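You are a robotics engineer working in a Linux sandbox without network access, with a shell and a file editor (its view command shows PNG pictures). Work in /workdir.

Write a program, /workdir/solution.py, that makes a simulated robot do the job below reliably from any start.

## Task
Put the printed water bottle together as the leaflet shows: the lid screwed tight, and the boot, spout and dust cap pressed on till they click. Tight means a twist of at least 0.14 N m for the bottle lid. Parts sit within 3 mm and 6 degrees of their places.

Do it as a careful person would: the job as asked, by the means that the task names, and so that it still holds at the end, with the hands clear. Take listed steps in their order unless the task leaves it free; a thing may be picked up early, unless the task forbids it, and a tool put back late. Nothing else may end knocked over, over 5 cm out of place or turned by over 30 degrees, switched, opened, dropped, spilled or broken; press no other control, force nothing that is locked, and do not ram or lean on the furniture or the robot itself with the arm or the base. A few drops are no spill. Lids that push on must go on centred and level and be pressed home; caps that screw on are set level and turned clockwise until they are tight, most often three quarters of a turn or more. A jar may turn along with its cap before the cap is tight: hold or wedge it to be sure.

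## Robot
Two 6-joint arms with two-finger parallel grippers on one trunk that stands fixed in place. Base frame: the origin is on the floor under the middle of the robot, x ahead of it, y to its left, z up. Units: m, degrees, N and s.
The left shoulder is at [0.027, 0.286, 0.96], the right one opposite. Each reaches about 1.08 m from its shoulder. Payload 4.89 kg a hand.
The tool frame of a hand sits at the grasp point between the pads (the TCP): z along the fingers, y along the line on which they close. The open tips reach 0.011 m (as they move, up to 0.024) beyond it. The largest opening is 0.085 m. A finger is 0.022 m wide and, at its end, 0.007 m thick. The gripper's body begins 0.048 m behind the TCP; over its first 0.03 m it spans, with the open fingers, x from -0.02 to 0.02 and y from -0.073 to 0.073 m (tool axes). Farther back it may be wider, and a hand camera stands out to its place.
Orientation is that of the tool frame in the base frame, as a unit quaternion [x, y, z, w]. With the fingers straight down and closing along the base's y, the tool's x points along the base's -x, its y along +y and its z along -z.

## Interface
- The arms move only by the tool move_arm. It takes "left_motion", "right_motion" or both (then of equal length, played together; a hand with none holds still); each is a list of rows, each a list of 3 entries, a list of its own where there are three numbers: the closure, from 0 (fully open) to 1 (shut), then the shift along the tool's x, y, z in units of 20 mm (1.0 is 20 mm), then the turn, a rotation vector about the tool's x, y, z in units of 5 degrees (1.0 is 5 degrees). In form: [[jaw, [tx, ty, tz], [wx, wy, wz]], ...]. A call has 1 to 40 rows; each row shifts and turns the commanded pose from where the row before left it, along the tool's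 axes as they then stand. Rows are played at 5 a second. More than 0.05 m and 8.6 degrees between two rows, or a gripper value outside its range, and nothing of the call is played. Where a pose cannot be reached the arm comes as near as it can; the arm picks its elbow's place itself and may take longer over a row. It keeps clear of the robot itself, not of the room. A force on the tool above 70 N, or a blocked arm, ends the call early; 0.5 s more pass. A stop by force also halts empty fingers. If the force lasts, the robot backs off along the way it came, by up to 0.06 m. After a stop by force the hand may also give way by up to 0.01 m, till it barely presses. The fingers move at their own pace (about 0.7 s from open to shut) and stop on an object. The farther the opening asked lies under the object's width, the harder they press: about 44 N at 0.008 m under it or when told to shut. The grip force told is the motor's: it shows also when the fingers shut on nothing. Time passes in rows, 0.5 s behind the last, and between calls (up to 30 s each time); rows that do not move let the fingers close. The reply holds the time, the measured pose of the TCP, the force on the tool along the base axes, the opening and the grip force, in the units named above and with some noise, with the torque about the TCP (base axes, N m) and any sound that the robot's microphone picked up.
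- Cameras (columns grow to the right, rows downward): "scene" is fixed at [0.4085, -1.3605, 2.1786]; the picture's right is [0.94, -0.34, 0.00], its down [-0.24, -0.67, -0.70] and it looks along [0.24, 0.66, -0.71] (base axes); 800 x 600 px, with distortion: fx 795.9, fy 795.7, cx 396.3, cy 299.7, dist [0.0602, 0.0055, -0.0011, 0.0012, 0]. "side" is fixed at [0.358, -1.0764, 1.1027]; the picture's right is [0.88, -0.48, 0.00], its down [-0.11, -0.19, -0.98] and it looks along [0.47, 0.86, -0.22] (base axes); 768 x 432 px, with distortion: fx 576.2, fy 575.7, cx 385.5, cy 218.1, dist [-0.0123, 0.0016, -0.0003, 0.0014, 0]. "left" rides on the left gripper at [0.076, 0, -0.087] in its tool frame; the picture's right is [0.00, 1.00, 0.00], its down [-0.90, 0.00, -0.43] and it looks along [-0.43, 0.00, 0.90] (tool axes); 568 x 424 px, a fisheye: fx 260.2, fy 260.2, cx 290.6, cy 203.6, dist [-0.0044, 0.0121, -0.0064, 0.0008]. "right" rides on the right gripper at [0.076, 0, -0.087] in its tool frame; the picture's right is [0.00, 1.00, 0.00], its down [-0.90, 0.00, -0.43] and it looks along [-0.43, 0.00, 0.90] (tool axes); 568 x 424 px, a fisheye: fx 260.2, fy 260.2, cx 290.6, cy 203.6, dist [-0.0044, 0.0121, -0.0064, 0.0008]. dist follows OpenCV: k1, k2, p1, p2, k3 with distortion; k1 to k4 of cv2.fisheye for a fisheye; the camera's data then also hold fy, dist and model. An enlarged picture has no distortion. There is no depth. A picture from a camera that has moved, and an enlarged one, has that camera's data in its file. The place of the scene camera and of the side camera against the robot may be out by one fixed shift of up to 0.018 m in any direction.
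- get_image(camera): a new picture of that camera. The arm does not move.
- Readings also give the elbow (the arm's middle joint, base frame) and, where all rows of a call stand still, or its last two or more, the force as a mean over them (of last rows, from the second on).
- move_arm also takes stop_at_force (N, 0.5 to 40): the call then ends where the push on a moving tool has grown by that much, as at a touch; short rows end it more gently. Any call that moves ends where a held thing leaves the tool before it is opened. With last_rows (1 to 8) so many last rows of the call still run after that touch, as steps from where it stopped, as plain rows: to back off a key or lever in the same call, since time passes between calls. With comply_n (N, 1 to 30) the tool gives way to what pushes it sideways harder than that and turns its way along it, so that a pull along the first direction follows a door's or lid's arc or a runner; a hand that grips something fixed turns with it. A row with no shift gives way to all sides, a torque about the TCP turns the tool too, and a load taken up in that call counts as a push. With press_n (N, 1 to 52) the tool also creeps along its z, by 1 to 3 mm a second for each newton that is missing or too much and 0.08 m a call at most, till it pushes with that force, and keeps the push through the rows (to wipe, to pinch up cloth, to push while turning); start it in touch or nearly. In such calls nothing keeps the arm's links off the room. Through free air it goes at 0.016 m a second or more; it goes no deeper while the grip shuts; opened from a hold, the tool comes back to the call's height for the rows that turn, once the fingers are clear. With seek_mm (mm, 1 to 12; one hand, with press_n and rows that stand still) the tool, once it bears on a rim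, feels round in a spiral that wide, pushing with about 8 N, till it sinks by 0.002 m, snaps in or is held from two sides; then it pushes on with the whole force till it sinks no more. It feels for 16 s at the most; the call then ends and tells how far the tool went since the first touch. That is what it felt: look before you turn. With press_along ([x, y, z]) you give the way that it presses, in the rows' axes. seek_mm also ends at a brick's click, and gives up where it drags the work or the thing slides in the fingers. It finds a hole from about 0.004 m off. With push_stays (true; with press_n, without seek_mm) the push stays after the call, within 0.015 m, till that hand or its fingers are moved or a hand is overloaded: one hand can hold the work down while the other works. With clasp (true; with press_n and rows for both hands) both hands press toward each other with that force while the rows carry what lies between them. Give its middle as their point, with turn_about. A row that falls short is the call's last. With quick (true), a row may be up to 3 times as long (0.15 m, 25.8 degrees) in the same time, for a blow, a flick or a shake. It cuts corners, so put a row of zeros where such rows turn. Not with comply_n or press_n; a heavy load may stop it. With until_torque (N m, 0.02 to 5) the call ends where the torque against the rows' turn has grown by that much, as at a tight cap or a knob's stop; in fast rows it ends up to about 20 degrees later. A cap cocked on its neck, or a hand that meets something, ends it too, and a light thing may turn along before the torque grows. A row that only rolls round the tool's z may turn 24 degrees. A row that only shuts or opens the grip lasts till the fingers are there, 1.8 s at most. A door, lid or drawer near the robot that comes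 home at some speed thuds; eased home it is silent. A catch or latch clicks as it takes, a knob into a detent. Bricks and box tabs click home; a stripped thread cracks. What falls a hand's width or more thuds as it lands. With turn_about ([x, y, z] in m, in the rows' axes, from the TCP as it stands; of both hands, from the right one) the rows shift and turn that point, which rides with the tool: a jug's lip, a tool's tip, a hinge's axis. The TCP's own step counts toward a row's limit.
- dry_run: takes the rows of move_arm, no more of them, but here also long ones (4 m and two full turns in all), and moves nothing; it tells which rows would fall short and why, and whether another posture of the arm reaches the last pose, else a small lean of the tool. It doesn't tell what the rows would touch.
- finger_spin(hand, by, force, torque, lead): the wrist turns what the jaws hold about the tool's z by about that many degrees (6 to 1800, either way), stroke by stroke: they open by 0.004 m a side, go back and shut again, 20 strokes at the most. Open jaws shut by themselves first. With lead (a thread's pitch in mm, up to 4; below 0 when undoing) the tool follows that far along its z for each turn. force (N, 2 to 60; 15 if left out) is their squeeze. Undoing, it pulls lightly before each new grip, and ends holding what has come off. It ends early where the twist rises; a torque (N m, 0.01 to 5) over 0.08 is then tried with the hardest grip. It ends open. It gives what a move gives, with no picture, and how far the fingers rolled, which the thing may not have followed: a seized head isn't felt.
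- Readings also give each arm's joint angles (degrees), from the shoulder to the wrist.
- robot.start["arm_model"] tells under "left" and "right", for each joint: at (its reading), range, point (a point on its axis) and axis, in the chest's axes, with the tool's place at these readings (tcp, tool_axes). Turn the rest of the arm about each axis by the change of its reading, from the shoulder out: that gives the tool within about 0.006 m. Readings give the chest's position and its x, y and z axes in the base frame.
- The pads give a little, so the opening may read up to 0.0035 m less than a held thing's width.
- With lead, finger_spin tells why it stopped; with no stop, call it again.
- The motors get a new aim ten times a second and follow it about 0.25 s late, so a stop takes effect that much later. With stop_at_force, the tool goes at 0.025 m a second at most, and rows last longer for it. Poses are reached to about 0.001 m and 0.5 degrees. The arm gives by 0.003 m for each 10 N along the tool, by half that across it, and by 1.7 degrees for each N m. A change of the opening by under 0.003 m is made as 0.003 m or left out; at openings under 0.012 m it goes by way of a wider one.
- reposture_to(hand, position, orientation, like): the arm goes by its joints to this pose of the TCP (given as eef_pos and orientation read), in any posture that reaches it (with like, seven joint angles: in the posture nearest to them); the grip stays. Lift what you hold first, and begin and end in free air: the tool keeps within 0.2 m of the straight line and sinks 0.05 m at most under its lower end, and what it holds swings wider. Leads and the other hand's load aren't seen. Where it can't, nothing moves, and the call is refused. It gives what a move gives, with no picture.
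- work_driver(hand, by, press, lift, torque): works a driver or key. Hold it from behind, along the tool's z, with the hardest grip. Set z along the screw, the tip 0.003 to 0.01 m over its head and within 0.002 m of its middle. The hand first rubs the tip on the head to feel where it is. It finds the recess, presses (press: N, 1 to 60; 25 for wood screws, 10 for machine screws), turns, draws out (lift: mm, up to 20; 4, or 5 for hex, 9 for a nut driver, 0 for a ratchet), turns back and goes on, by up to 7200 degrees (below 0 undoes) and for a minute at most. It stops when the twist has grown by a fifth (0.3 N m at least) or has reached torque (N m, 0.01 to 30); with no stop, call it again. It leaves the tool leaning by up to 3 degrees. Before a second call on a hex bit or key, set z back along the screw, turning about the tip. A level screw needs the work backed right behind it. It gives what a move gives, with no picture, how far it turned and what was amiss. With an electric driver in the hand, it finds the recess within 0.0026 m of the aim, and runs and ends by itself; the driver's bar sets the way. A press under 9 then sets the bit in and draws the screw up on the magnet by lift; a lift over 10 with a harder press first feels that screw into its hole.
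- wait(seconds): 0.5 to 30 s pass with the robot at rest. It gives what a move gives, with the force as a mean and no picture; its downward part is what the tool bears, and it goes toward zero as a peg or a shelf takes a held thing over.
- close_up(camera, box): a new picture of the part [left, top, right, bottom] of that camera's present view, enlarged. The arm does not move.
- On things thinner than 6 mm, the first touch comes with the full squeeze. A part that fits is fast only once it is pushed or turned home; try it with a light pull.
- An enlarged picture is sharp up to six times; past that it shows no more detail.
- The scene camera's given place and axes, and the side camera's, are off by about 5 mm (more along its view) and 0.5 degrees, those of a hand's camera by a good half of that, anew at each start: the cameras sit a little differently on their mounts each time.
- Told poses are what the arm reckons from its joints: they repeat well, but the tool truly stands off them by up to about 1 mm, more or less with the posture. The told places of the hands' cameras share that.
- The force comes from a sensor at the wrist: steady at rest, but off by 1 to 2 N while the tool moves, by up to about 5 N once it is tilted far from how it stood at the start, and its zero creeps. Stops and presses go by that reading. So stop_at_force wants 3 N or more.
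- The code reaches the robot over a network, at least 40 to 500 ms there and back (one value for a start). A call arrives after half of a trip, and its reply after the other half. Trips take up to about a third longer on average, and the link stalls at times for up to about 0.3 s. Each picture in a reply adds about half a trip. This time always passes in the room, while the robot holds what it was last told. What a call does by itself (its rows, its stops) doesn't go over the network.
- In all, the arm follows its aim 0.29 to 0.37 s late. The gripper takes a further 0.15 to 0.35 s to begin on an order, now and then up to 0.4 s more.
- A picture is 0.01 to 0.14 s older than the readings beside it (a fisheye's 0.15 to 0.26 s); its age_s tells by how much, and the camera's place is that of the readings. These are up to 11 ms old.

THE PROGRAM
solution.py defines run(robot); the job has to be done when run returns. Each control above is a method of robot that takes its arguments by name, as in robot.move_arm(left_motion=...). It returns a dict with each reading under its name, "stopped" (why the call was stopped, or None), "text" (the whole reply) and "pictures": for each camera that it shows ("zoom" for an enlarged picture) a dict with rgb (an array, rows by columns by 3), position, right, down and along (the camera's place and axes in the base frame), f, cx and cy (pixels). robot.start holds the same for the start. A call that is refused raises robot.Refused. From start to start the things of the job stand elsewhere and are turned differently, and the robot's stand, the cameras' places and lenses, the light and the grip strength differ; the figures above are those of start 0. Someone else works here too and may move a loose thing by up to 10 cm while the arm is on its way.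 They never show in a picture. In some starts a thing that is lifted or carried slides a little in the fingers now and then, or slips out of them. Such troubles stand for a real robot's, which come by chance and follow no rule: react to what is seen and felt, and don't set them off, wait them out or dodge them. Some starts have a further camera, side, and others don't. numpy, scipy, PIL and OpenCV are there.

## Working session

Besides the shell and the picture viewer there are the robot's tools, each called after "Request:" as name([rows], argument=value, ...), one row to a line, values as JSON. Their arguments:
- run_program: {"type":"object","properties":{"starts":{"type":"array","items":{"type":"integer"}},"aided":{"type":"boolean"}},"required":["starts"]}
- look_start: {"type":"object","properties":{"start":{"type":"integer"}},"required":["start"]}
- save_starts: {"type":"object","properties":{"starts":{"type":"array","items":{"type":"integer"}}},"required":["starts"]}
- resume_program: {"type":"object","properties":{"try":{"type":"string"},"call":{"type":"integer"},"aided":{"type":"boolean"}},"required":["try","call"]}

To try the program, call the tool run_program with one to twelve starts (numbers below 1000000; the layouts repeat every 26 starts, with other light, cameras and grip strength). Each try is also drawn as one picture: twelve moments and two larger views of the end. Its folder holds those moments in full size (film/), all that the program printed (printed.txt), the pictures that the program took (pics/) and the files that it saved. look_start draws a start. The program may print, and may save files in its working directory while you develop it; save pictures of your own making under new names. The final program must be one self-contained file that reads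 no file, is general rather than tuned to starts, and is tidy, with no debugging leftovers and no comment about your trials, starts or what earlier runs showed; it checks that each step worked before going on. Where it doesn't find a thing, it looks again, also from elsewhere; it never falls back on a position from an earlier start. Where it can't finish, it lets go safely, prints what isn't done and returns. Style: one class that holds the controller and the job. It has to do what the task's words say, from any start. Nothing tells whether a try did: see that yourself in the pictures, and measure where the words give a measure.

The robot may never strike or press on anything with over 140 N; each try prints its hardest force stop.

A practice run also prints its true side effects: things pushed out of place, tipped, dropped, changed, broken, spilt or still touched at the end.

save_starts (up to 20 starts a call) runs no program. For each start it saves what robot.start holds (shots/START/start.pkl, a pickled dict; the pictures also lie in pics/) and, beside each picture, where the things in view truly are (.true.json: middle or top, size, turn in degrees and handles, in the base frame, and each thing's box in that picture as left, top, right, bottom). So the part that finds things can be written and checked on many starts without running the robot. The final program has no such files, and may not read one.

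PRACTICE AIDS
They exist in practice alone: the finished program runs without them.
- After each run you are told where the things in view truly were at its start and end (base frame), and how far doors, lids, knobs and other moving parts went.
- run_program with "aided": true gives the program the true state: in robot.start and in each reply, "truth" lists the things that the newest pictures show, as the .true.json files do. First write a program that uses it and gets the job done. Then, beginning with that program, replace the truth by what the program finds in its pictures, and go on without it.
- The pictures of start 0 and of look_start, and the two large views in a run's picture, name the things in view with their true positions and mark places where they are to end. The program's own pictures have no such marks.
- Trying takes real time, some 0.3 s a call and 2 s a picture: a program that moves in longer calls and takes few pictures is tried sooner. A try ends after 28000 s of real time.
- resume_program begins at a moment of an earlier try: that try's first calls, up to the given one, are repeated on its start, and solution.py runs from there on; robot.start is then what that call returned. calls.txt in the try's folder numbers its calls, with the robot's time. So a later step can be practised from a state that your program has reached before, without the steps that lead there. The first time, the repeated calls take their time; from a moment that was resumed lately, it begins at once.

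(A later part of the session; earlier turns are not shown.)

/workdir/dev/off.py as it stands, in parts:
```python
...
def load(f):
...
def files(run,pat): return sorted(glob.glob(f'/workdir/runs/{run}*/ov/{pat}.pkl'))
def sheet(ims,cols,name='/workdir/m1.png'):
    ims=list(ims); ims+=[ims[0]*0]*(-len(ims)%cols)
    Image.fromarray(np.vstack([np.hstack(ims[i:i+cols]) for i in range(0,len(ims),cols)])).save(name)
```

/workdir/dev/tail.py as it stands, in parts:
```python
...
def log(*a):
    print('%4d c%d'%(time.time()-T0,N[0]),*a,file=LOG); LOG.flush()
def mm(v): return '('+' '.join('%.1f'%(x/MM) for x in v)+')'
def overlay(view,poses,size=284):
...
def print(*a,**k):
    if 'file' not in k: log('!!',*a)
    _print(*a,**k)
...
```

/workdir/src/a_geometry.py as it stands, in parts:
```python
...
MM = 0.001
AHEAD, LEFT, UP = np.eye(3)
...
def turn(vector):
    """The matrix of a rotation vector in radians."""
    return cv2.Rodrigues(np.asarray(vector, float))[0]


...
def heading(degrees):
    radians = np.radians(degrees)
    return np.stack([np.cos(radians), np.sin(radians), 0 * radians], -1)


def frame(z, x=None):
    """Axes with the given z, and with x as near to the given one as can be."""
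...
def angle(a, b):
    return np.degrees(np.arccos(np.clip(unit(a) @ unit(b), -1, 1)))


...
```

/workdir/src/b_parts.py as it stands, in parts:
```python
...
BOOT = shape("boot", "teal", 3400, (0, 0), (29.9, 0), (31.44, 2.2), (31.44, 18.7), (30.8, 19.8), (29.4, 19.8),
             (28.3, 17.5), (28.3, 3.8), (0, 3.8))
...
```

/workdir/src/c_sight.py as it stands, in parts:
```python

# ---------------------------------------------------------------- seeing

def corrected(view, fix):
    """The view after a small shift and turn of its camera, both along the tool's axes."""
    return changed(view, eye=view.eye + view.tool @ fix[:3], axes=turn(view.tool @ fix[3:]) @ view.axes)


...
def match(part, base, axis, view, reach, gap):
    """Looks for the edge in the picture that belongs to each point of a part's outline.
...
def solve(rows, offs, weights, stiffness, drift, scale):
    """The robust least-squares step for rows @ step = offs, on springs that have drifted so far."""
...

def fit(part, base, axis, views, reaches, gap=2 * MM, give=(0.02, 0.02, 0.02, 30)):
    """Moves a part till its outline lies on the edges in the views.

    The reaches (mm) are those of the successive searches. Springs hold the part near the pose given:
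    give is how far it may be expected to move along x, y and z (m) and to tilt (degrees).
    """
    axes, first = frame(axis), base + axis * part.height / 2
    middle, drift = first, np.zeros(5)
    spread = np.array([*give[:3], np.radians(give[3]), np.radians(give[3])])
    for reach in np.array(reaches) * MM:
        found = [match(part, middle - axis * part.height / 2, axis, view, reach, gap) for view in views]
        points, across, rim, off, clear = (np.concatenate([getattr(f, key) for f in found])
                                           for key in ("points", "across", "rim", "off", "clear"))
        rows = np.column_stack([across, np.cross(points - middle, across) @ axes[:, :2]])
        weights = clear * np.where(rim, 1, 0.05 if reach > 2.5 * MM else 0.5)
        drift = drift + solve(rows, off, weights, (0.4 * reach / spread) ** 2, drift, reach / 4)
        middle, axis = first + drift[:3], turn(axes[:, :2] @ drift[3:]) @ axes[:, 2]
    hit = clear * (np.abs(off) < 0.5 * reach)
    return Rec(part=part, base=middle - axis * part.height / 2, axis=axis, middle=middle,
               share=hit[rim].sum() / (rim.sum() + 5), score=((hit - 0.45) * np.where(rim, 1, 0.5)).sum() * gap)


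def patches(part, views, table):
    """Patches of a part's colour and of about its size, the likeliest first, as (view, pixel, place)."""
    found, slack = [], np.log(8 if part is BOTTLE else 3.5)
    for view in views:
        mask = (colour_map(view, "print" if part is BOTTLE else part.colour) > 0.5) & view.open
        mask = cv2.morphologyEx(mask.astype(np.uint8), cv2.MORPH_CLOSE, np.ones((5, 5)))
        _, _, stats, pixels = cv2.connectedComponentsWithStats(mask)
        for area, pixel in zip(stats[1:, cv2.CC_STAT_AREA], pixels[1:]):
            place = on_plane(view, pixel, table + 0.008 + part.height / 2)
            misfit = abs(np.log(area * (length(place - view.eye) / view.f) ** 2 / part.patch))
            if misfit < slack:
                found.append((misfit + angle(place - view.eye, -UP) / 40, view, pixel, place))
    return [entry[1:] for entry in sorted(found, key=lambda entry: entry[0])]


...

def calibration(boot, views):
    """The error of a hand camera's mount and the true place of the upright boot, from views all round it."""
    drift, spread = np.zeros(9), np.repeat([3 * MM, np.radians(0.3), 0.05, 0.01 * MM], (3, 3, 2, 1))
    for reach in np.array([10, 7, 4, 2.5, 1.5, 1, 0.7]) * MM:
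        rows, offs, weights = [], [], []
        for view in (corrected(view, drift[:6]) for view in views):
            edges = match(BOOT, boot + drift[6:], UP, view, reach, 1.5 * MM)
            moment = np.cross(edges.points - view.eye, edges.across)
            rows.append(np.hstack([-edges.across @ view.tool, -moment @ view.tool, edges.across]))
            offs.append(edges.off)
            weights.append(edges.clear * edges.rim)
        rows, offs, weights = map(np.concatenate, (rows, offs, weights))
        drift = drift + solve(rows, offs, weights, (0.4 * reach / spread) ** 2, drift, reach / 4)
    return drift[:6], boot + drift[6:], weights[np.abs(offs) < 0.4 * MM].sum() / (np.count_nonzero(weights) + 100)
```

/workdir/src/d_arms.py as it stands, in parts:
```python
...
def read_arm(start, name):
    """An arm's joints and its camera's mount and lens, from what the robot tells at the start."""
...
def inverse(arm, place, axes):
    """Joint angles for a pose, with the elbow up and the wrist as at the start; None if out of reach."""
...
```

View /workdir/start0/pics/000_side.png

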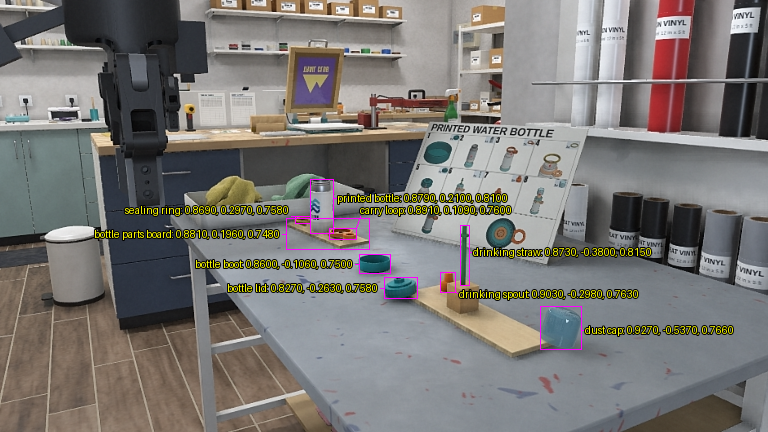

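```bash
cd /workdir && cat > dev/lg.sh <<'E'
#!/bin/bash
# lg.sh run [from] [to]
grep -v "^ *[0-9]* c[0-9]*     " /workdir/runs/$1*/log.txt | sed 's/stopped in row \([0-9]*\) (.* hand): the force.*/STOP/; s/{.stop_at_force.: 4}/g/; s/stopped in row \([0-9]*\) (.* hand): the torque.*/TORQUE\1/' | awk -v a=${2:-0} -v b=${3:-99999} '{n=substr($2,2)+0; if(n>=a&&n<=b)print}' | cut -c1-${4:-160}
E
chmod +x dev/lg.sh; dev/lg.sh 031_start3 0 320
```

```text
  29 c16 survey
  40 c20 look boot right OK 2 (868.3 -5.2 755.3) share 0.56 err(2.3 -0.2 5.3) tilt 11.1/0 
  40 c20 == boot
  47 c24 look boot right OK 2 (868.6 -4.8 754.8) share 0.56 err(2.6 0.2 4.8) tilt 9.1/0 
  47 c24 grip tilt 0 rank 0 tool tilt 9 q [ 19.  64.  47. 119.  85. -36.] gaps (11.7 73.9) 0.4s
  53 c27    . g (841.8 9.1 776.5) F [-1.1, 1.1, 0.8] Tz -0.02 w 28.2  
  57 c30 stand-off share 0.69 err(-26.5 47.8 4.5) tilt 8.9/0 w 28.2
  57 c30 !! the fingers missed the boot; trying again
  64 c34 look boot right OK 2 (896.0 -53.7 759.2) share 0.53 err(1.0 -0.7 9.2) tilt 37.6/0 
  64 c34 grip tilt 20 rank 0 tool tilt 18 q [ 17.  62.  54. 131. 100.  35.] gaps (13.8 47.6) 0.5s
  71 c37    . g (874.6 -78.5 778.6) F [0.0, 0.9, -0.7] Tz -0.05 w 28.5  
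  73 c38 stand-off share 0.26 err(4.0 -0.1 8.1) tilt 37.7/2 w 3.2
  75 c39 put_down
  81 c41    . g (755.2 -31.8 793.5) F [-0.6, 0.2, 3.2] Tz 0.09 w 3.2 STOP
  84 c43    at (748.0 -2.0 749.8)
  90 c47 look boot right OK 2 (727.8 -4.2 754.9) share 0.58 err(1.8 -0.2 4.9) tilt 7.0/0 
  96 c49    . g (728.5 -174.4 764.3) F [-0.3, 0.9, 0.3] Tz 0.0 w 0.0 STOP
 118 c62 calib (0.4 1.7 2.1) [-0.03  0.28 -0.42] (726.2 -3.5 740.2) share 0.90 [0.726, -0.004, 0.75]
 130 c65    . g (739.7 165.4 764.3) F [0.0, -0.3, 0.4] Tz 0.02 w 0.0 STOP
 153 c78 calib (-0.8 1.8 0.6) [-0.07  0.07  0.17] (726.8 -4.3 740.2) share 0.84 [0.726, -0.004, 0.75]
 179 c93 survey
 179 c93 == bottle
 191 c98 look bottle left OK 2 (856.5 332.5 776.1) share 0.85 err(0.5 -0.5 0.1) tilt 91.2/90 
 192 c98 grip tilt -60 rank 0 tool tilt 31 q [  6.  68.  38.  91. 118. -60.] gaps (21.2 17.4) 0.8s
 199 c101    . g (865.2 308.9 779.0) F [2.6, -0.7, -0.1] Tz 0.19 w 78.4  
 202 c102 stand-off share 0.85 err(0.7 -0.2 0.6) tilt 91.0/90 w 54.4
 205 c104 held share 0.75 moved (0.6 0.3 0.2) axis [ 0.004 -0.004 -0.007] w 54.4 err(0.7 0.2 0.2) tilt 90.8/90
 205 c104 put_down
 218 c106    . g (749.5 205.0 828.8) F [3.6, 1.9, 2.0] Tz -0.07 w 54.4 STOP
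 220 c108    at (752.0 206.0 802.1)
 228 c112 look bottle left OK 2 (752.8 205.0 802.0) share 0.79 err(0.8 0.0 -0.0) tilt 0.3/0 
 228 c112 grip tilt 0 rank 0 tool tilt 0 q [  7.  39.  79. 118.  90.   7.] gaps (106.3 79.9) 0.1s
 234 c115    . g (753.1 204.6 864.2) F [0.0, -0.1, -0.3] Tz 0.02 w 66.6  
 235 c116 stand-off share 0.82 err(1.1 -0.2 0.0) tilt 0.3/0 w 43.5
 239 c118 held share 0.86 moved (-0.1 -0.4 1.4) axis [ 0.006 -0.008  0.   ] w 43.5 err(0.9 -0.4 -1.7) tilt 0.5/0
 252 c123 held share 0.64 moved (-0.4 1.2 0.9) axis [-0.018 -0.007  0.   ] w 43.5 err(1.3 0.1 -2.5) tilt 1.4/0
 252 c123 aim share 0.96 moved (-0.2 -0.0 -0.7) err(0.6 -0.3 -0.6) tilt 0.0/0
 256 c124    . g (725.6 -3.1 889.2) F [0.7, -0.2, -1.0] Tz 0.02 w 43.5  
 260 c125    . g (725.7 -3.0 880.2) F [0.9, -0.5, -2.1] Tz -0.01 w 43.5 STOP
 260 c125 lower False (-0.4 -0.2 14.5)
 274 c131 held share 0.55 moved (0.3 -1.1 0.4) axis [-0.026 -0.003  0.   ] w 43.5 err(1.1 0.3 -2.5) tilt 0.4/1
 274 c131 aim share 0.97 moved (-0.2 -0.3 0.4) err(0.4 0.4 -0.2) tilt 0.0/0
 278 c132    . g (724.6 -4.0 889.3) F [0.4, -0.1, -1.6] Tz 0.0 w 43.5  
 285 c133    . g (724.8 -4.1 870.0) F [1.0, -0.6, -0.5] Tz 0.0 w 43.5 STOP
 285 c133 lower True (0.3 0.6 3.5)
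 290 c134    . {'press_n': 14} (725.5 -4.3 869.4) F [0.8, 0.6, 12.2] Tz 0.0 w 43.5  
 295 c135    . {'press_n': 26} (726.2 -4.3 869.0) F [1.4, 1.5, 24.6] Tz 0.0 w 43.5  
 300 c136    . {'press_n': 37} (727.0 -3.8 866.9) F [-1.5, 4.9, 35.7] Tz 0.0 w 43.5  snap
 303 c137    . {'press_n': 2} (726.0 -4.0 867.0) F [2.4, 0.7, 2.9] Tz 0.03 w 43.2  
 315 c143 look bottle left OK 2 (727.0 -4.3 802.0) share 0.60 err(1.0 -0.3 -4.0) tilt 0.7/0 vs seat (-0.0 0.7 -3.8)
 315 c143 == carry loop
 322 c147 look carry loop left OK 2 (888.5 232.4 756.5) share 0.89 err(1.3 -0.1 -3.5) tilt 0.8/0 
 322 c147 grip tilt 0 rank 0 tool tilt 0 q [  4.  62.  50. 112.  90. -71.] gaps (9.2 44.3) 0.0s
 329 c150    . g (888.5 230.2 774.5) F [0.4, -0.1, -0.6] Tz 0.04 w 70.1  
 331 c151 stand-off share 0.89 err(1.3 -1.7 -2.8) tilt 0.8/0 w 57.0
 334 c153 held share 0.86 moved (1.4 0.3 -2.6) axis [ 0.003 -0.012  0.   ] w 57.0 err(0.7 -1.0 0.1) tilt 0.3/0
 346 c158 held share 0.82 moved (0.1 -1.2 0.0) axis [-0.001 -0.012  0.   ] w 57.0 err(1.4 0.2 0.1) tilt 0.1/0
 346 c158 aim share 0.64 moved (1.0 0.4 0.6) err(1.4 -0.3 0.3) tilt 0.0/0
 349 c159    . g (729.6 -3.1 890.1) F [-0.3, 0.3, -0.4] Tz 0.02 w 57.0  
 360 c164    . g (729.0 -3.6 863.0) F [0.6, 0.4, 0.2] Tz 0.0 w 57.0 STOP
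 360 c164 lower True (0.0 -0.5 103.8)
 369 c170 look carry loop left OK 2 (727.0 -4.2 847.9) share 0.77 err(1.1 -0.4 -0.1) tilt 0.5/0 vs seat (-0.3 0.0 -0.6)
 369 c170 == sealing ring
 376 c174 look sealing ring left OK 2 (891.7 408.6 758.2) share 0.99 err(-0.3 -0.4 0.2) tilt 1.1/0 
 376 c174 grip tilt 0 rank 0 tool tilt 0 q [ -7.  59.  55. 114.  90.  -7.] gaps (8.7 19.0) 0.2s
 382 c177    . g (892.5 385.0 781.0) F [0.6, 0.0, 0.5] Tz 0.0 w 19.8  
 384 c178 stand-off share 0.97 err(0.3 0.6 -0.8) tilt 0.1/0 w 6.1
 388 c180 held share 0.90 moved (-0.2 -0.4 -1.4) axis [-0.009 -0.015  0.   ] w 6.1 err(0.5 0.4 0.4) tilt 0.9/0
 402 c185 held share 0.98 moved (-0.0 0.8 -0.3) axis [-0.012 -0.017  0.   ] w 6.1 err(0.9 -0.2 0.9) tilt 0.3/0
 402 c185 aim share 0.61 moved (-0.2 -0.2 0.2) err(1.2 -0.4 0.6) tilt 0.0/0
 405 c186    . g (704.7 -13.1 895.5) F [0.4, 0.4, -0.6] Tz 0.03 w 6.1  
 411 c189    . g (704.6 -13.2 893.2) F [-0.2, -0.1, 0.3] Tz 0.01 w 6.1 STOP
 411 c189 lower True (-0.5 -0.3 128.1)
 424 c195 look sealing ring left OK 2 (727.6 -4.8 854.7) share 0.87 err(0.6 0.2 -0.3) tilt 0.7/0 vs seat (0.5 -0.4 -0.6)
 424 c195 == lid
 438 c200 look lid right OK 2 (898.2 -193.5 759.8) share 0.67 err(1.2 0.5 -1.2) tilt 1.1/0 
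 438 c200 grip tilt 0 rank 0 tool tilt 0 q [  6.  65.  43. 109.  90. -24.] gaps (6.3 18.1) 0.1s
 445 c203    . g (898.2 -193.5 771.6) F [-0.3, 0.2, 0.0] Tz -0.01 w 72.3  
 446 c204 stand-off share 0.64 err(1.8 1.7 -2.0) tilt 0.2/0 w 55.7
 450 c206 held share 0.49 moved (-0.3 -0.4 0.6) axis [ 0.015 -0.003  0.   ] w 55.7 err(1.5 1.3 -1.0) tilt 0.8/0
 463 c211 held share 0.61 moved (0.3 0.2 -0.4) axis [ 0.011 -0.     0.   ] w 55.7 err(0.5 0.8 -0.4) tilt 0.1/1
 463 c211 aim share 0.54 moved (-0.5 0.9 0.1) err(0.7 0.5 0.7) tilt 0.0/0
 465 c212    . g (726.4 -2.8 897.0) F [-0.3, 0.6, 0.7] Tz 0.0 w 55.7  
 475 c217    . g (726.0 -3.0 889.5) F [0.0, -0.1, 0.9] Tz -0.01 w 55.7 STOP
 475 c217 lower True (-0.5 0.4 124.3)
 485 c223 look lid right OK 2 (725.0 -4.2 879.1) share 0.69 err(-0.0 0.8 0.1) tilt 0.3/0 vs seat (-1.8 -0.8 7.7)
 492 c225    . g (725.3 -4.2 889.6) F [0.1, -0.1, 0.8] Tz 0.0 w 72.3  
 502 c231    . {'press_n': 30} (725.8 -4.0 886.7) F [-3.6, -0.7, 23.4] Tz -0.05 w 55.0  pop
 511 c232    . {'press_n': 30, 'until_torque': 0.25} (725.6 -4.0 876.6) F [-0.3, 0.0, 2.0] Tz 0.0 w 54.1 TORQUE14
 515 c233    . {'press_n': 2} (725.7 -4.0 876.6) F [0.8, -0.6, 2.8] Tz 0.02 w 54.1  
 517 c234    . {} (725.7 -3.8 875.5) F [-0.1, -0.1, -0.6] Tz 0.02 w 72.0  snap
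 526 c239 look lid right OK 2 (726.2 -3.5 877.7) share 0.68 err(0.2 0.5 -0.3) tilt 0.3/0 vs seat (-0.6 0.1 6.3)
 533 c241    . g (726.5 -3.1 888.2) F [-0.7, -0.2, 0.2] Tz 0.0 w 72.0  
 544 c247    . {'press_n': 30} (726.9 -3.2 883.4) F [-1.3, -0.9, 21.2] Tz 0.03 w 54.7  pop
 576 c248    . {'press_n': 30, 'until_torque': 0.25} (727.5 -2.5 875.7) F [-3.1, -1.8, 28.1] Tz 0.09 w 54.1  
 581 c249    . {'press_n': 2} (727.2 -3.1 875.9) F [1.6, -0.1, 2.0] Tz 0.07 w 54.1  
 584 c250    . {} (726.3 -3.4 874.7) F [0.9, 0.2, -0.2] Tz 0.0 w 72.0  snap
 588 c252    . g (726.1 -3.1 884.2) F [-0.4, -1.3, -0.2] Tz 0.0 w 72.0  
 594 c254    . {'press_n': 30} (727.1 -2.8 881.1) F [-1.6, -1.3, 24.7] Tz 0.01 w 54.4  
 617 c255    . {'press_n': 30, 'until_torque': 0.25} (728.7 -2.2 876.6) F [0.1, 0.4, 1.2] Tz -0.03 w 54.4 TORQUE33
 620 c256    . {'press_n': 2} (728.7 -2.1 876.6) F [-0.1, 0.0, 2.3] Tz 0.0 w 54.4  
 632 c262 look lid right OK 2 (728.3 -2.7 871.2) share 0.70 err(0.3 0.3 0.2) tilt 0.3/0 vs seat (1.6 0.8 -0.2)
 632 c262 == straw
 641 c266 look straw right OK 2 (863.8 -272.4 814.5) share 0.61 err(0.8 0.6 -0.5) tilt 0.4/0 
 641 c266 grip tilt 0 rank 0 tool tilt 0 q [  1.  50.  55. 105.  90.   1.] gaps (120.9 78.5) 0.1s
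 647 c269    . g (864.9 -271.7 893.0) F [-0.7, -0.9, 0.7] Tz 0.0 w 24.3  
 649 c270 stand-off share 0.65 err(2.2 0.2 -1.5) tilt 0.4/0 w 7.0
 653 c272 held share 0.70 moved (-5.6 -0.6 -0.6) axis [0.114 0.007 0.006] w 7.0 err(8.0 0.4 0.9) tilt 6.9/0
 664 c277 held share 0.52 moved (2.1 0.3 -0.6) axis [0.088 0.003 0.004] w 7.0 err(2.7 5.4 -0.4) tilt 2.0/8
 665 c277 aim share 0.69 moved (1.7 1.1 -0.3) err(0.4 0.6 0.1) tilt 0.0/0
 667 c278    . g (729.3 1.3 1032.8) F [-0.2, -1.1, 0.8] Tz 0.01 w 7.0  
 672 c281    . g (729.5 0.3 1022.3) F [0.1, -0.3, 1.4] Tz 0.01 w 7.0 STOP
 672 c281 lower False (0.2 0.2 136.7)
 684 c287 held share 0.55 moved (4.4 -0.1 0.8) axis [ 0.008 -0.004  0.   ] w 7.0 err(1.3 0.8 -0.2) tilt 4.6/6
 684 c287 aim share 0.70 moved (-0.0 0.1 -0.4) err(0.4 0.7 -0.3) tilt 0.0/0
 687 c288    . g (729.5 -1.9 1033.2) F [-0.1, 0.2, 0.4] Tz 0.0 w 7.0  
 693 c291    . g (729.7 -1.9 1030.0) F [0.2, -0.1, 1.1] Tz 0.01 w 7.0 STOP
 693 c291 lower False (0.3 -0.0 144.0)
 704 c297 held share 0.51 moved (-3.1 0.0 0.1) axis [0.064 0.003 0.002] w 7.0 err(2.0 4.9 -0.5) tilt 3.4/1
 704 c297 aim share 0.65 moved (0.0 -0.2 -0.8) err(0.4 0.5 -1.1) tilt 0.0/0
 706 c298    . g (729.0 0.2 1032.1) F [-0.9, 0.3, 0.2] Tz 0.01 w 7.0  
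 712 c302    . g (729.4 0.3 1029.5) F [0.4, 0.2, 1.1] Tz 0.01 w 7.0 STOP
 712 c302 lower False (0.2 0.1 144.2)
 714 c303 !! the straw doesn't go in; trying again
 714 c303 put_down
 722 c305    . g (730.4 -173.2 885.4) F [0.4, -0.3, 1.8] Tz 0.01 w 7.0 STOP
 724 c307    at (728.0 -174.0 807.7)
 729 c311 look straw right OK 2 (790.6 -159.5 744.9) share 0.91 err(0.6 1.5 -1.1) tilt 88.2/88 
 729 c311 stand-off share 0.91 err(0.6 1.5 -1.1) tilt 88.2/88 w 85.1
 729 c311 !! there is no room for the fingers at the straw; trying again
 736 c315 look straw right OK 2 (790.6 -160.2 745.8) share 0.94 err(0.6 0.8 -0.2) tilt 88.6/88 
 736 c315 stand-off share 0.94 err(0.6 0.8 -0.2) tilt 88.6/88 w 85.1
 736 c315 !! there is no room for the fingers at the straw; trying again
 743 c319 look straw right OK 2 (790.9 -160.0 745.0) share 0.93 err(0.9 1.0 -1.0) tilt 88.5/88 
 743 c319 stand-off share 0.93 err(0.9 1.0 -1.0) tilt 88.5/88 w 85.1
 743 c319 !! there is no room for the fingers at the straw; trying again
```

```bash
cd /workdir && ls runs/031_start3 | head -20; sed -n 229,236p runs/031_start3/calls.txt | cut -c1-330; echo; cat runs/027_start26/printed.txt | cut -c1-220 | tail -50; grep -l "pop" runs/*/printed.txt runs/*/log.txt 2>/dev/null
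```

```text
calls.txt
film
film.png
log.txt
map016.png
map093.png
ov
pics
printed.txt
solution.py
229 397.3 s move_arm
230 398.8 s move_arm
231 400.2 s move_arm
232 403.6 s move_arm
233 405.1 s move_arm
234 406.4 s move_arm
235 407.5 s move_arm
236 410.4 s move_arm

 [0.4303 0.3826 1.1652]
 [0.6161 0.3673 0.8204]
 [0.6057 0.2407 0.8204]
 [0.701  0.1363 0.8237]]
hold [0.7022, 0.0249, 0.8192] F [2.0, 3.4, 0.6] T [-0.64, 0.1, 0.01] w 0.0537 48.3 | None | {}
0 0.02 -0.05 1.8 (-5.0, -106.0, 0.871) 
1 0.03 0.01 3.2 (-10.0, -106.0, 0.871) 
2 -0.01 -0.01 1.8 (-15.0, -106.0, 0.871) 
3 -0.02 -0.06 1.5 (-20.0, -106.0, 0.871) 
4 0.02 -0.11 1.9 (-25.0, -106.0, 0.871) 
5 0.04 -0.17 2.5 (-30.0, -106.0, 0.871) 
6 -0.02 -0.03 1.1 (-35.0, -106.0, 0.871) 
7 0.03 -0.16 2.7 (-40.0, -106.0, 0.871) 
8 0.05 -0.11 2.4 (-42.0, -106.0, 0.871) 
9 0.05 -0.1 2.4 (-44.0, -106.0, 0.871) 
10 0.03 -0.05 2.1 (-46.0, -106.0, 0.871) 
11 0.03 -0.05 0.3 (-48.0, -106.0, 0.871) 
12 -0.01 0.03 2.8 (-50.0, -106.0, 0.871) 
13 0.08 -0.1 2.6 (-52.0, -106.0, 0.871) 
14 0.18 -0.18 0.4 (-54.0, -106.0, 0.871) 
15 0.22 -0.27 1.3 (-56.0, -106.0, 0.871) 
16 0.31 -0.33 3.0 (-56.0, -107.0, 0.871) 
17 0.46 -0.38 1.0 (-57.0, -108.0, 0.871) 
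18 0.48 -0.44 2.0 (-58.0, -109.0, 0.871) 
19 0.61 -0.5 1.9 (-59.0, -110.0, 0.871) 
20 0.84 -0.67 1.8 (-59.0, -111.0, 0.871) 
21 0.06 -0.13 1.4 (-60.0, -114.0, 0.871) 
22 0.17 -0.2 2.2 (-60.0, -116.0, 0.871) 
23 0.31 -0.23 3.2 (-60.0, -117.0, 0.871) 
24 0.39 -0.3 3.9 (-61.0, -119.0, 0.871) 
25 0.4 -0.36 3.5 (-60.0, -121.0, 0.871) 
26 0.46 -0.36 4.0 (-60.0, -123.0, 0.871) 
27 0.47 -0.37 4.1 (-60.0, -125.0, 0.871) 
28 0.02 0.07 3.5 (-61.0, -127.0, 0.871) 
29 0.11 -0.14 2.9 (-61.0, -129.0, 0.871) 
30 0.06 -0.07 2.7 (-61.0, -131.0, 0.871) 
31 0.06 -0.09 3.1 (-61.0, -133.0, 0.871) 
32 0.29 -0.28 4.0 (-61.0, -135.0, 0.871) 
33 0.31 -0.3 4.1 (-60.0, -137.0, 0.871) 
34 0.01 0.11 0.0 (-61.0, -139.0, 0.871) 
35 0.61 -0.42 -0.5 (-61.0, -140.0, 0.871) 
36 0.87 -0.65 0.3 (-61.0, -141.0, 0.871) 
37 0.11 0.07 -0.6 (-62.0, -144.0, 0.871) 
38 0.26 -0.08 0.5 (-61.0, -146.0, 0.871) 
39 0.34 -0.17 0.8 (-61.0, -148.0, 0.871) 
40 0.48 -0.33 0.4 (-61.0, -150.0, 0.872) 
41 0.02 0.1 2.9 (-61.0, -153.0, 0.872) 
42 0.05 0.05 0.1 (-61.0, -155.0, 0.871) 
43 0.16 -0.04 -0.1 (-62.0, -156.0, 0.871) 
44 0.29 -0.13 -0.2 (-61.0, -158.0, 0.871) 
runs/031_start3/log.txt
```

```bash
cd /workdir/dev && cat > t2.py <<'E'
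from off import *
st=pickle.load(open('/workdir/shots/0/start.pkl','rb'))
for n in ('left','right'):
    a=read_arm(st,n); print(n,np.degrees(a.range).T, a.point, a.axis, a.wrist,a.tcp)
    foot=np.array([.748,0,.82])
    home=np.degrees(np.arctan2(*(a.point[0]-foot)[1::-1]))
    for off in (0,20,40,-20,-40):
      for t in (0,15):
        z=-heading(home+off)*np.cos(np.radians(t))-UP*np.sin(np.radians(t))
        for x in (UP,-UP):
            j=inverse(a,foot,frame(z,x)); print(off,t,x[2],None if j is None else np.degrees(j).round())
E
python3 t2.py
```

```text
left [[-170.  -95.    2.  -66. -170. -175.]
 [ 170.  112.  164.  273.  170.  175.]] [[0.06  0.42  0.96 ]
 [0.027 0.286 0.96 ]
 [0.107 0.401 1.382]
 [0.469 0.313 1.26 ]
 [0.439 0.189 1.26 ]
 [0.536 0.165 1.16 ]] [[ 0.     0.    -1.   ]
 [ 0.238  0.971  0.   ]
 [ 0.238  0.971  0.   ]
 [-0.238 -0.971  0.   ]
 [ 0.971 -0.238  0.   ]
 [-0.     0.     1.   ]] [0.536 0.166 1.26 ] [0.536 0.165 1.018]
0 0 1.0 None
0 0 -1.0 [ 18.  73.  86. 249.  76.   0.]
0 15 1.0 None
0 15 -1.0 [ 18.  64.  94. 232.  77.  -4.]
20 0 1.0 None
20 0 -1.0 [ 26.  74.  82. 246. 105.   0.]
20 15 1.0 None
20 15 -1.0 [ 26.  65.  90. 230. 104.   4.]
40 0 1.0 None
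40 0 -1.0 None
40 15 1.0 [  33.   67.   81.  219.  130. -167.]
40 15 -1.0 [ 33.  67.  81. 219. 130.  13.]
-20 0 1.0 None
-20 0 -1.0 [ 10.  74.  82. 246.  49.   0.]
-20 15 1.0 [ 11.  64.  92. 226.  51. 167.]
-20 15 -1.0 [ 11.  64.  92. 226.  51. -13.]
-40 0 1.0 None
-40 0 -1.0 None
-40 15 1.0 [  6.  65.  86. 208.  29. 150.]
-40 15 -1.0 [  6.  65.  86. 208.  29. -30.]
right [[-170.  -95.    2.  -66. -170. -175.]
 [ 170.  112.  164.  273.  170.  175.]] [[ 0.06  -0.42   0.96 ]
 [ 0.165 -0.331  0.96 ]
 [-0.005 -0.332  1.371]
 [ 0.236 -0.619  1.259]
 [ 0.334 -0.538  1.259]
 [ 0.398 -0.614  1.159]] [[ 0.     0.     1.   ]
 [ 0.766  0.643  0.   ]
 [ 0.766  0.643  0.   ]
 [-0.766 -0.643  0.   ]
 [-0.643  0.766 -0.001]
 [ 0.    -0.001 -1.   ]] [ 0.398 -0.614  1.259] [ 0.398 -0.614  1.017]
0 0 1.0 None
0 0 -1.0 [ 18.  73.  86. 249.  76.  -0.]
0 15 1.0 None
0 15 -1.0 [ 18.  64.  94. 232.  77.  -4.]
20 0 1.0 None
20 0 -1.0 [ 10.  74.  82. 246.  49.  -0.]
20 15 1.0 [ 11.  64.  92. 226.  51. 167.]
20 15 -1.0 [ 11.  64.  92. 226.  51. -13.]
40 0 1.0 None
40 0 -1.0 None
40 15 1.0 [  6.  65.  86. 208.  29. 150.]
40 15 -1.0 [  6.  65.  86. 208.  29. -30.]
-20 0 1.0 None
-20 0 -1.0 [ 26.  74.  82. 246. 105.  -0.]
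-20 15 1.0 None
-20 15 -1.0 [ 26.  65.  90. 230. 104.   4.]
-40 0 1.0 None
-40 0 -1.0 None
-40 15 1.0 [  33.   67.   81.  219.  130. -167.]
-40 15 -1.0 [ 33.  67.  81. 219. 130.  13.]
```

```bash
cd /workdir; head -12 runs/027_start26/printed.txt | cut -c1-250; ls runs/027_start26/film; grep -n "hold" -A28 runs/027_start26/solution.py | tail -60 | cut -c1-200
```

```text
[  4.7092  61.1519  90.4524 168.6254  15.699  107.645 ] [[0.0599 0.4201 0.96  ]
 [0.0486 0.2826 0.96  ]
 [0.4303 0.3826 1.1652]
 [0.6161 0.3673 0.8204]
 [0.6057 0.2407 0.8204]
 [0.701  0.1363 0.8237]]
hold [0.7022, 0.0249, 0.8192] F [2.0, 3.4, 0.6] T [-0.64, 0.1, 0.01] w 0.0537 48.3 | None | {}
0 0.02 -0.05 1.8 (-5.0, -106.0, 0.871) 
1 0.03 0.01 3.2 (-10.0, -106.0, 0.871) 
2 -0.01 -0.01 1.8 (-15.0, -106.0, 0.871) 
3 -0.02 -0.06 1.5 (-20.0, -106.0, 0.871) 
4 0.02 -0.11 1.9 (-25.0, -106.0, 0.871) 
00_164s.png
01_193s.png
02_203s.png
03_209s.png
04_216s.png
05_226s.png
06_232s.png
07_244s.png
08_251s.png
09_259s.png
10_270s.png
11_272s.png
10:    a.swing('left',np.array([.68,.2,.95]),down(270)); a.swing('left',g-R[:,2]*.1,R); a.line('left',g+R[:,2]*0.0,stop_at_force=6); a.grip('left',.045); a.say('hold','left')
11-    robot.get_image(camera='scene'); 
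12-    def rel(): a.T(); return (a.t['lid']['yaw']-a.t['bottle']['yaw']+180)%360-180,a.t['bottle']['yaw'],a.t['lid']['centre'][2]
13-    for i in range(45):
14-        a.state=robot.move_arm(right_motion=[[a.jaw[h],[0,0,0],[0,0,1.0 if i<8 else .4]]]+[[a.jaw[h],[0,0,0],[0,0,0]]]*3)
15-        s=a.state; print(i,s['right_ft_torque'][2],s['left_ft_torque'][2],s['right_contact_force'][2],rel(),s.get('heard',''))
16-        if s.get('heard') or abs(s['right_ft_torque'][2])>2.5: break
```

View /workdir/runs/027_start26/film.png

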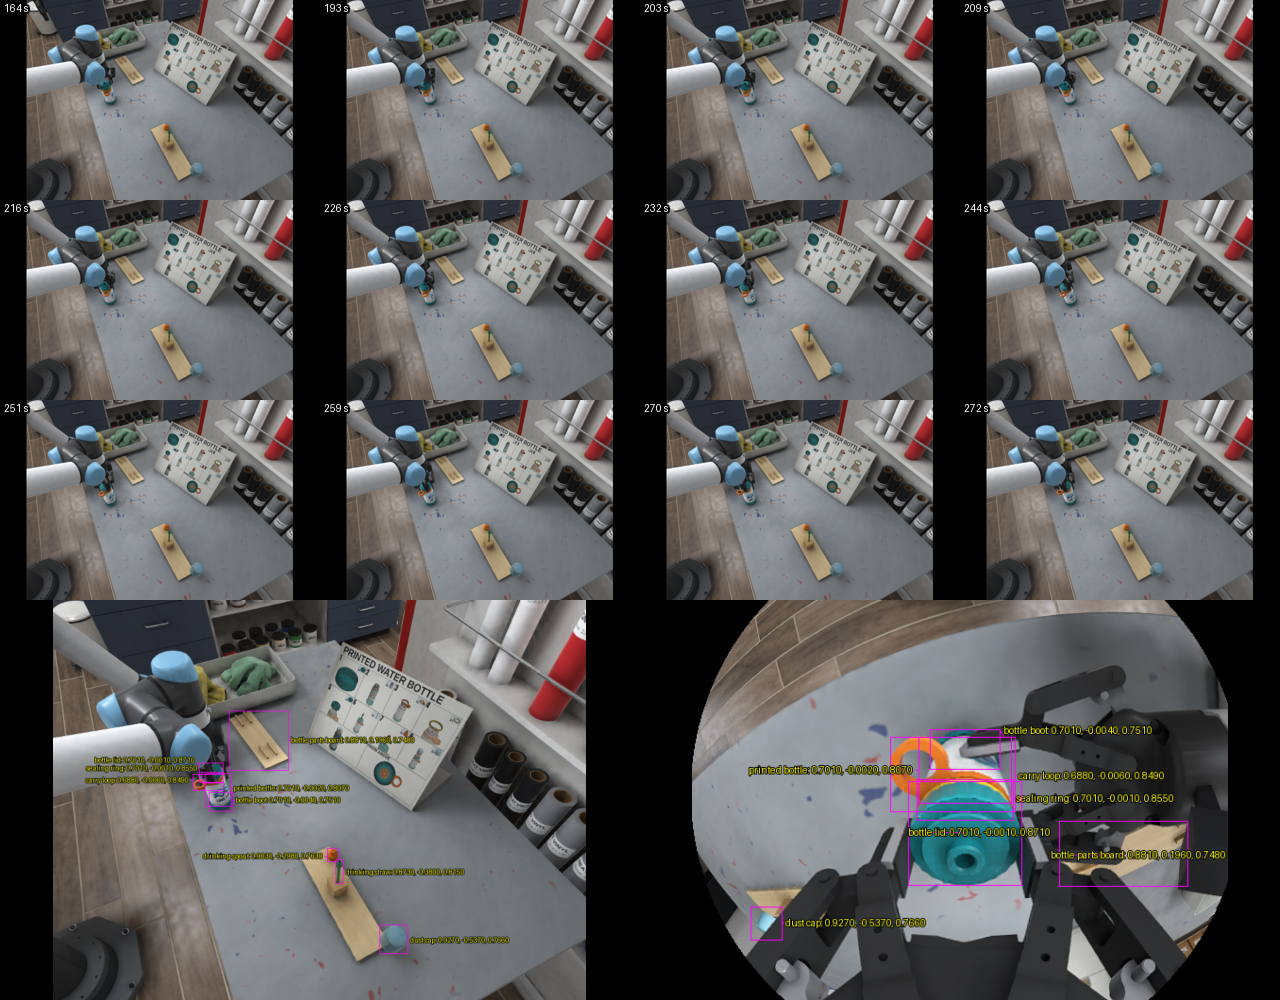

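```bash
cd /workdir && cp -r src old/src1 && python3 - <<'E'
import re
p='src/c_sight.py'; s=open(p).read()
a=s.index('def fit('); b=s.index('def patches(')
s=s[:a]+'''def fit(part, base, axis, views, reaches, gap=2 * MM, give=(0.02, 0.02, 0.02, 30), loose=1e-3):
    """Moves a part till its outline lies on the edges in the views.

    The reaches (mm) are those of the successive searches. Springs hold the part near the pose given:
    give is how far it may be expected to move along x, y and z (m) and to tilt (degrees). With loose
    at 1 the camera may shift on its mount too, by as much as it sits wrong at the start.
    """
    axes, first = frame(axis), base + axis * part.height / 2
    middle, drift = first, np.zeros(11)
    spread = np.array([*give[:3], *np.radians([give[3]] * 2), *(MOUNT_PLAY * loose)])
    for reach in np.array(reaches) * MM:
        found = []
        for view in (corrected(view, drift[5:]) for view in views):
            edges = match(part, middle - axis * part.height / 2, axis, view, reach, gap)
            rows = np.hstack([edges.across, np.cross(edges.points - middle, edges.across) @ axes[:, :2],
                              -edges.across @ view.tool, np.cross(view.eye - edges.points, edges.across) @ view.tool])
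            found.append((rows, edges.rim, edges.off, edges.clear))
        rows, rim, off, clear = map(np.concatenate, zip(*found))
        weights = clear * np.where(rim, 1, 0.05 if reach > 2.5 * MM else 0.5)
        drift = drift + solve(rows, off, weights, (0.4 * reach / spread) ** 2, drift, reach / 4)
        middle, axis = first + drift[:3], turn(axes[:, :2] @ drift[3:5]) @ axes[:, 2]
    hit = clear * (np.abs(off) < 0.5 * reach)
    return Rec(part=part, base=middle - axis * part.height / 2, axis=axis, middle=middle, fix=drift[5:],
               share=hit[rim].sum() / (rim.sum() + 5), score=((hit - 0.45) * np.where(rim, 1, 0.5)).sum() * gap)


'''+s[b:]
s=s[:s.index('\n\ndef calibration(')]
s=s.replace('''# ---------------------------------------------------------------- seeing

''','''# ---------------------------------------------------------------- seeing

MOUNT_PLAY = np.repeat([3 * MM, np.radians(0.3)], 3)


''')
open(p,'w').write(s)
E
cd dev && cat > t2.py <<'E'
from off import *
for f in files('03','*look_boot*'):
    p,V=load(f)
    if any(np.any(v.eye-v.eye) for v in V): pass
    o=[]
    for loose in (1e-3,1):
        q=fit(BOOT,p.base,p.axis,V,(8,5,3,2,1.5),loose=loose); q=fit(BOOT,q.base,q.axis,V,(4,3,2,1.5,1.2),1.5*MM,loose=loose)
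        o.append('%s tilt %4.1f share %.2f'%(mm(q.middle-p.true),angle(q.axis,UP),q.share))
    print(f[14:26],f[-18:-14],len(V),p.tilt,*o,mm(q.fix[:3]),sep=' | ')
for f in files('03','*calib*'):
    p,V=load(f); q=fit(BOOT,p.base,UP,V,(10,7,4,2.5,1.5,1,.7),1.5*MM,(.05,.05,.01*MM,.01),1); print(f[14:26],mm(q.fix[:3]),np.degrees(q.fix[3:]),mm(q.base-p.base),q.share)
E
python3 t2.py
```

```text
030_start26/ | /020 | 2 | 0 | (-0.5 -1.6 -2.1) tilt  0.8 share 0.98 | (-0.4 -1.3 -1.2) tilt  0.2 share 0.98 | (-0.5 0.4 0.0)
030_start26/ | /024 | 2 | 0 | (-0.9 -1.2 -2.6) tilt  2.4 share 0.83 | (-1.1 -0.4 -1.3) tilt  0.2 share 0.97 | (-0.7 0.7 -0.0)
030_start26/ | /038 | 2 | 0 | (-0.8 -1.2 -2.6) tilt  2.9 share 0.74 | (-1.2 -0.3 -1.4) tilt  0.2 share 0.99 | (-0.6 0.8 0.0)
031_start11/ | /021 | 2 | 0 | (2.4 2.8 1.1) tilt 32.0 share 0.59 | (1.9 -0.4 4.3) tilt 24.6 share 0.88 | (-3.1 -2.3 0.0)
031_start11/ | /025 | 2 | 0 | (2.5 2.8 0.9) tilt 31.9 share 0.59 | (2.1 -0.4 4.0) tilt 25.0 share 0.90 | (-3.2 -2.5 -0.0)
031_start11/ | /038 | 2 | 0 | (1.6 2.4 0.3) tilt 13.1 share 0.52 | (1.1 -0.5 2.7) tilt  0.3 share 0.98 | (-1.9 -2.6 -0.0)
031_start11/ | /051 | 2 | 0 | (1.8 2.3 0.5) tilt 12.9 share 0.54 | (1.2 -0.3 2.9) tilt  0.3 share 0.98 | (-1.7 -2.3 -0.0)
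031_start11/ | /068 | 4 | 0 | (2.9 1.2 -3.2) tilt 21.2 share 0.23 | (1.2 -0.6 3.2) tilt  0.2 share 0.99 | (-1.9 -2.3 -0.2)
031_start11/ | /087 | 2 | 0 | (-0.2 -2.6 -0.8) tilt 10.8 share 0.55 | (0.3 0.1 3.0) tilt  0.0 share 0.99 | (-2.0 2.3 -0.1)
031_start11/ | /100 | 2 | 0 | (0.8 -1.8 -0.5) tilt 23.1 share 0.46 | (0.8 1.3 3.5) tilt 21.8 share 0.95 | (-3.1 2.1 0.0)
031_start11/ | /117 | 4 | 0 | (0.1 -1.6 -2.7) tilt  7.2 share 0.32 | (0.5 0.7 3.8) tilt  0.1 share 0.99 | (-1.6 2.5 -0.7)
031_start11/ | /141 | 4 | 0 | (2.0 -1.3 -0.2) tilt 13.6 share 0.35 | (0.4 0.7 3.3) tilt  0.1 share 0.99 | (-1.8 2.1 -0.3)
031_start11/ | /149 | 4 | 0 | (107.8 -170.5 -15.0) tilt  5.4 share 0.19 | (106.1 -169.2 -33.4) tilt  8.9 share 0.77 | (4.7 2.1 0.1)
031_start11/ | /169 | 2 | 0 | (0.4 -2.1 -1.4) tilt 10.4 share 0.52 | (0.2 0.5 2.9) tilt  0.2 share 0.99 | (-1.8 2.1 0.0)
031_start11/ | /182 | 2 | 0 | (1.5 -2.2 -0.5) tilt 23.2 share 0.52 | (1.4 0.3 4.1) tilt 22.7 share 0.95 | (-3.1 1.7 0.0)
031_start11/ | /195 | 2 | 0 | (-1.0 -2.8 -0.6) tilt  9.4 share 0.57 | (-0.5 -0.1 3.1) tilt  0.1 share 0.99 | (-1.7 2.2 0.0)
031_start11/ | /212 | 4 | 0 | (0.7 -1.6 -2.4) tilt  6.4 share 0.32 | (0.8 0.8 2.7) tilt  3.1 share 0.91 | (-3.0 2.2 0.6)
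031_start11/ | /231 | 2 | 0 | (3.0 3.1 1.5) tilt 29.0 share 0.63 | (2.3 -0.1 4.1) tilt 21.8 share 0.93 | (-2.9 -2.3 -0.0)
031_start11/ | /244 | 2 | 0 | (-0.0 3.6 -0.3) tilt  7.8 share 0.52 | (0.6 0.2 2.9) tilt  0.3 share 0.99 | (-2.1 -2.4 0.0)
031_start26/ | /020 | 2 | 0 | (-0.8 -1.3 -2.2) tilt  2.9 share 0.80 | (-1.0 -0.4 -1.3) tilt  0.2 share 0.97 | (-0.6 0.6 -0.0)
031_start26/ | /024 | 2 | 0 | (-0.8 -1.3 -3.2) tilt  2.9 share 0.75 | (-1.0 -0.4 -1.6) tilt  0.2 share 0.98 | (-0.8 0.9 -0.0)
031_start26/ | /037 | 2 | 0 | (-0.0 -1.0 -2.5) tilt  3.2 share 0.70 | (-0.4 0.0 -1.2) tilt  0.1 share 0.99 | (-0.8 0.9 0.0)
031_start3/o | /020 | 2 | 0 | (2.2 -0.2 5.5) tilt 11.8 share 0.56 | (0.4 0.9 2.6) tilt  0.2 share 0.99 | (1.3 2.1 0.0)
031_start3/o | /024 | 2 | 0 | (2.5 0.1 4.9) tilt  9.8 share 0.55 | (0.6 1.2 2.3) tilt  0.3 share 0.99 | (1.0 2.0 0.0)
031_start3/o | /034 | 2 | 0 | (1.0 -0.7 9.2) tilt 37.5 share 0.54 | (0.8 0.6 6.4) tilt 30.8 share 0.93 | (0.2 1.5 -0.0)
031_start3/o | /047 | 2 | 0 | (1.7 -0.6 3.6) tilt  4.4 share 0.58 | (0.5 0.8 2.4) tilt  0.2 share 0.99 | (0.7 1.7 -0.0)
030_start26/ (-0.1 0.1 -0.1) [0.019 0.042 0.034] (0.0 0.0 0.0) 0.987906976744186
030_start26/ (0.2 0.1 0.1) [ 0.015 -0.069  0.036] (-0.0 0.0 0.0) 0.959794767298068
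031_start11/ (0.0 0.1 0.0) [-0.001 -0.005  0.081] (0.0 -0.0 0.0) 0.9400386847195358
031_start3/o (-0.0 -0.4 0.1) [-0.001  0.004 -0.312] (0.0 -0.0 0.0) 0.9822520046474165
031_start3/o (0.1 0.8 0.1) [ 0.062 -0.033  0.448] (-0.0 -0.0 0.0) 0.8998127427212027
```

```bash
cd /workdir/dev && cat > t2.py <<'E'
from off import *
ims=[]
for f in files('031_start3','*held_straw')+files('031_start3','143_look*')+files('031_start3','123_held*'):
    p,V=load(f); print(f[-22:],len(V),p.base,p.axis,V[0].image.shape)
    ims.append(overlay(V[-1],[p],440))
sheet(ims,3)
E
python3 t2.py
```

```text
/ov/272_held_straw.pkl 1 [-0.013 -0.001  0.145] [ 0.114  0.007 -0.994] (568, 568, 3)
/ov/277_held_straw.pkl 2 [-0.009 -0.     0.145] [ 0.088  0.003 -0.996] (568, 568, 3)
/ov/287_held_straw.pkl 2 [ 0.    -0.     0.146] [ 0.008 -0.004 -1.   ] (568, 568, 3)
/ov/297_held_straw.pkl 2 [-0.006 -0.001  0.146] [ 0.064  0.003 -0.998] (568, 568, 3)
ov/143_look_bottle.pkl 2 [ 0.726 -0.004  0.74 ] [ 0.011 -0.007  1.   ] (568, 568, 3)
ov/123_held_bottle.pkl 2 [0.001 0.001 0.126] [-0.018 -0.007 -1.   ] (568, 568, 3)
```

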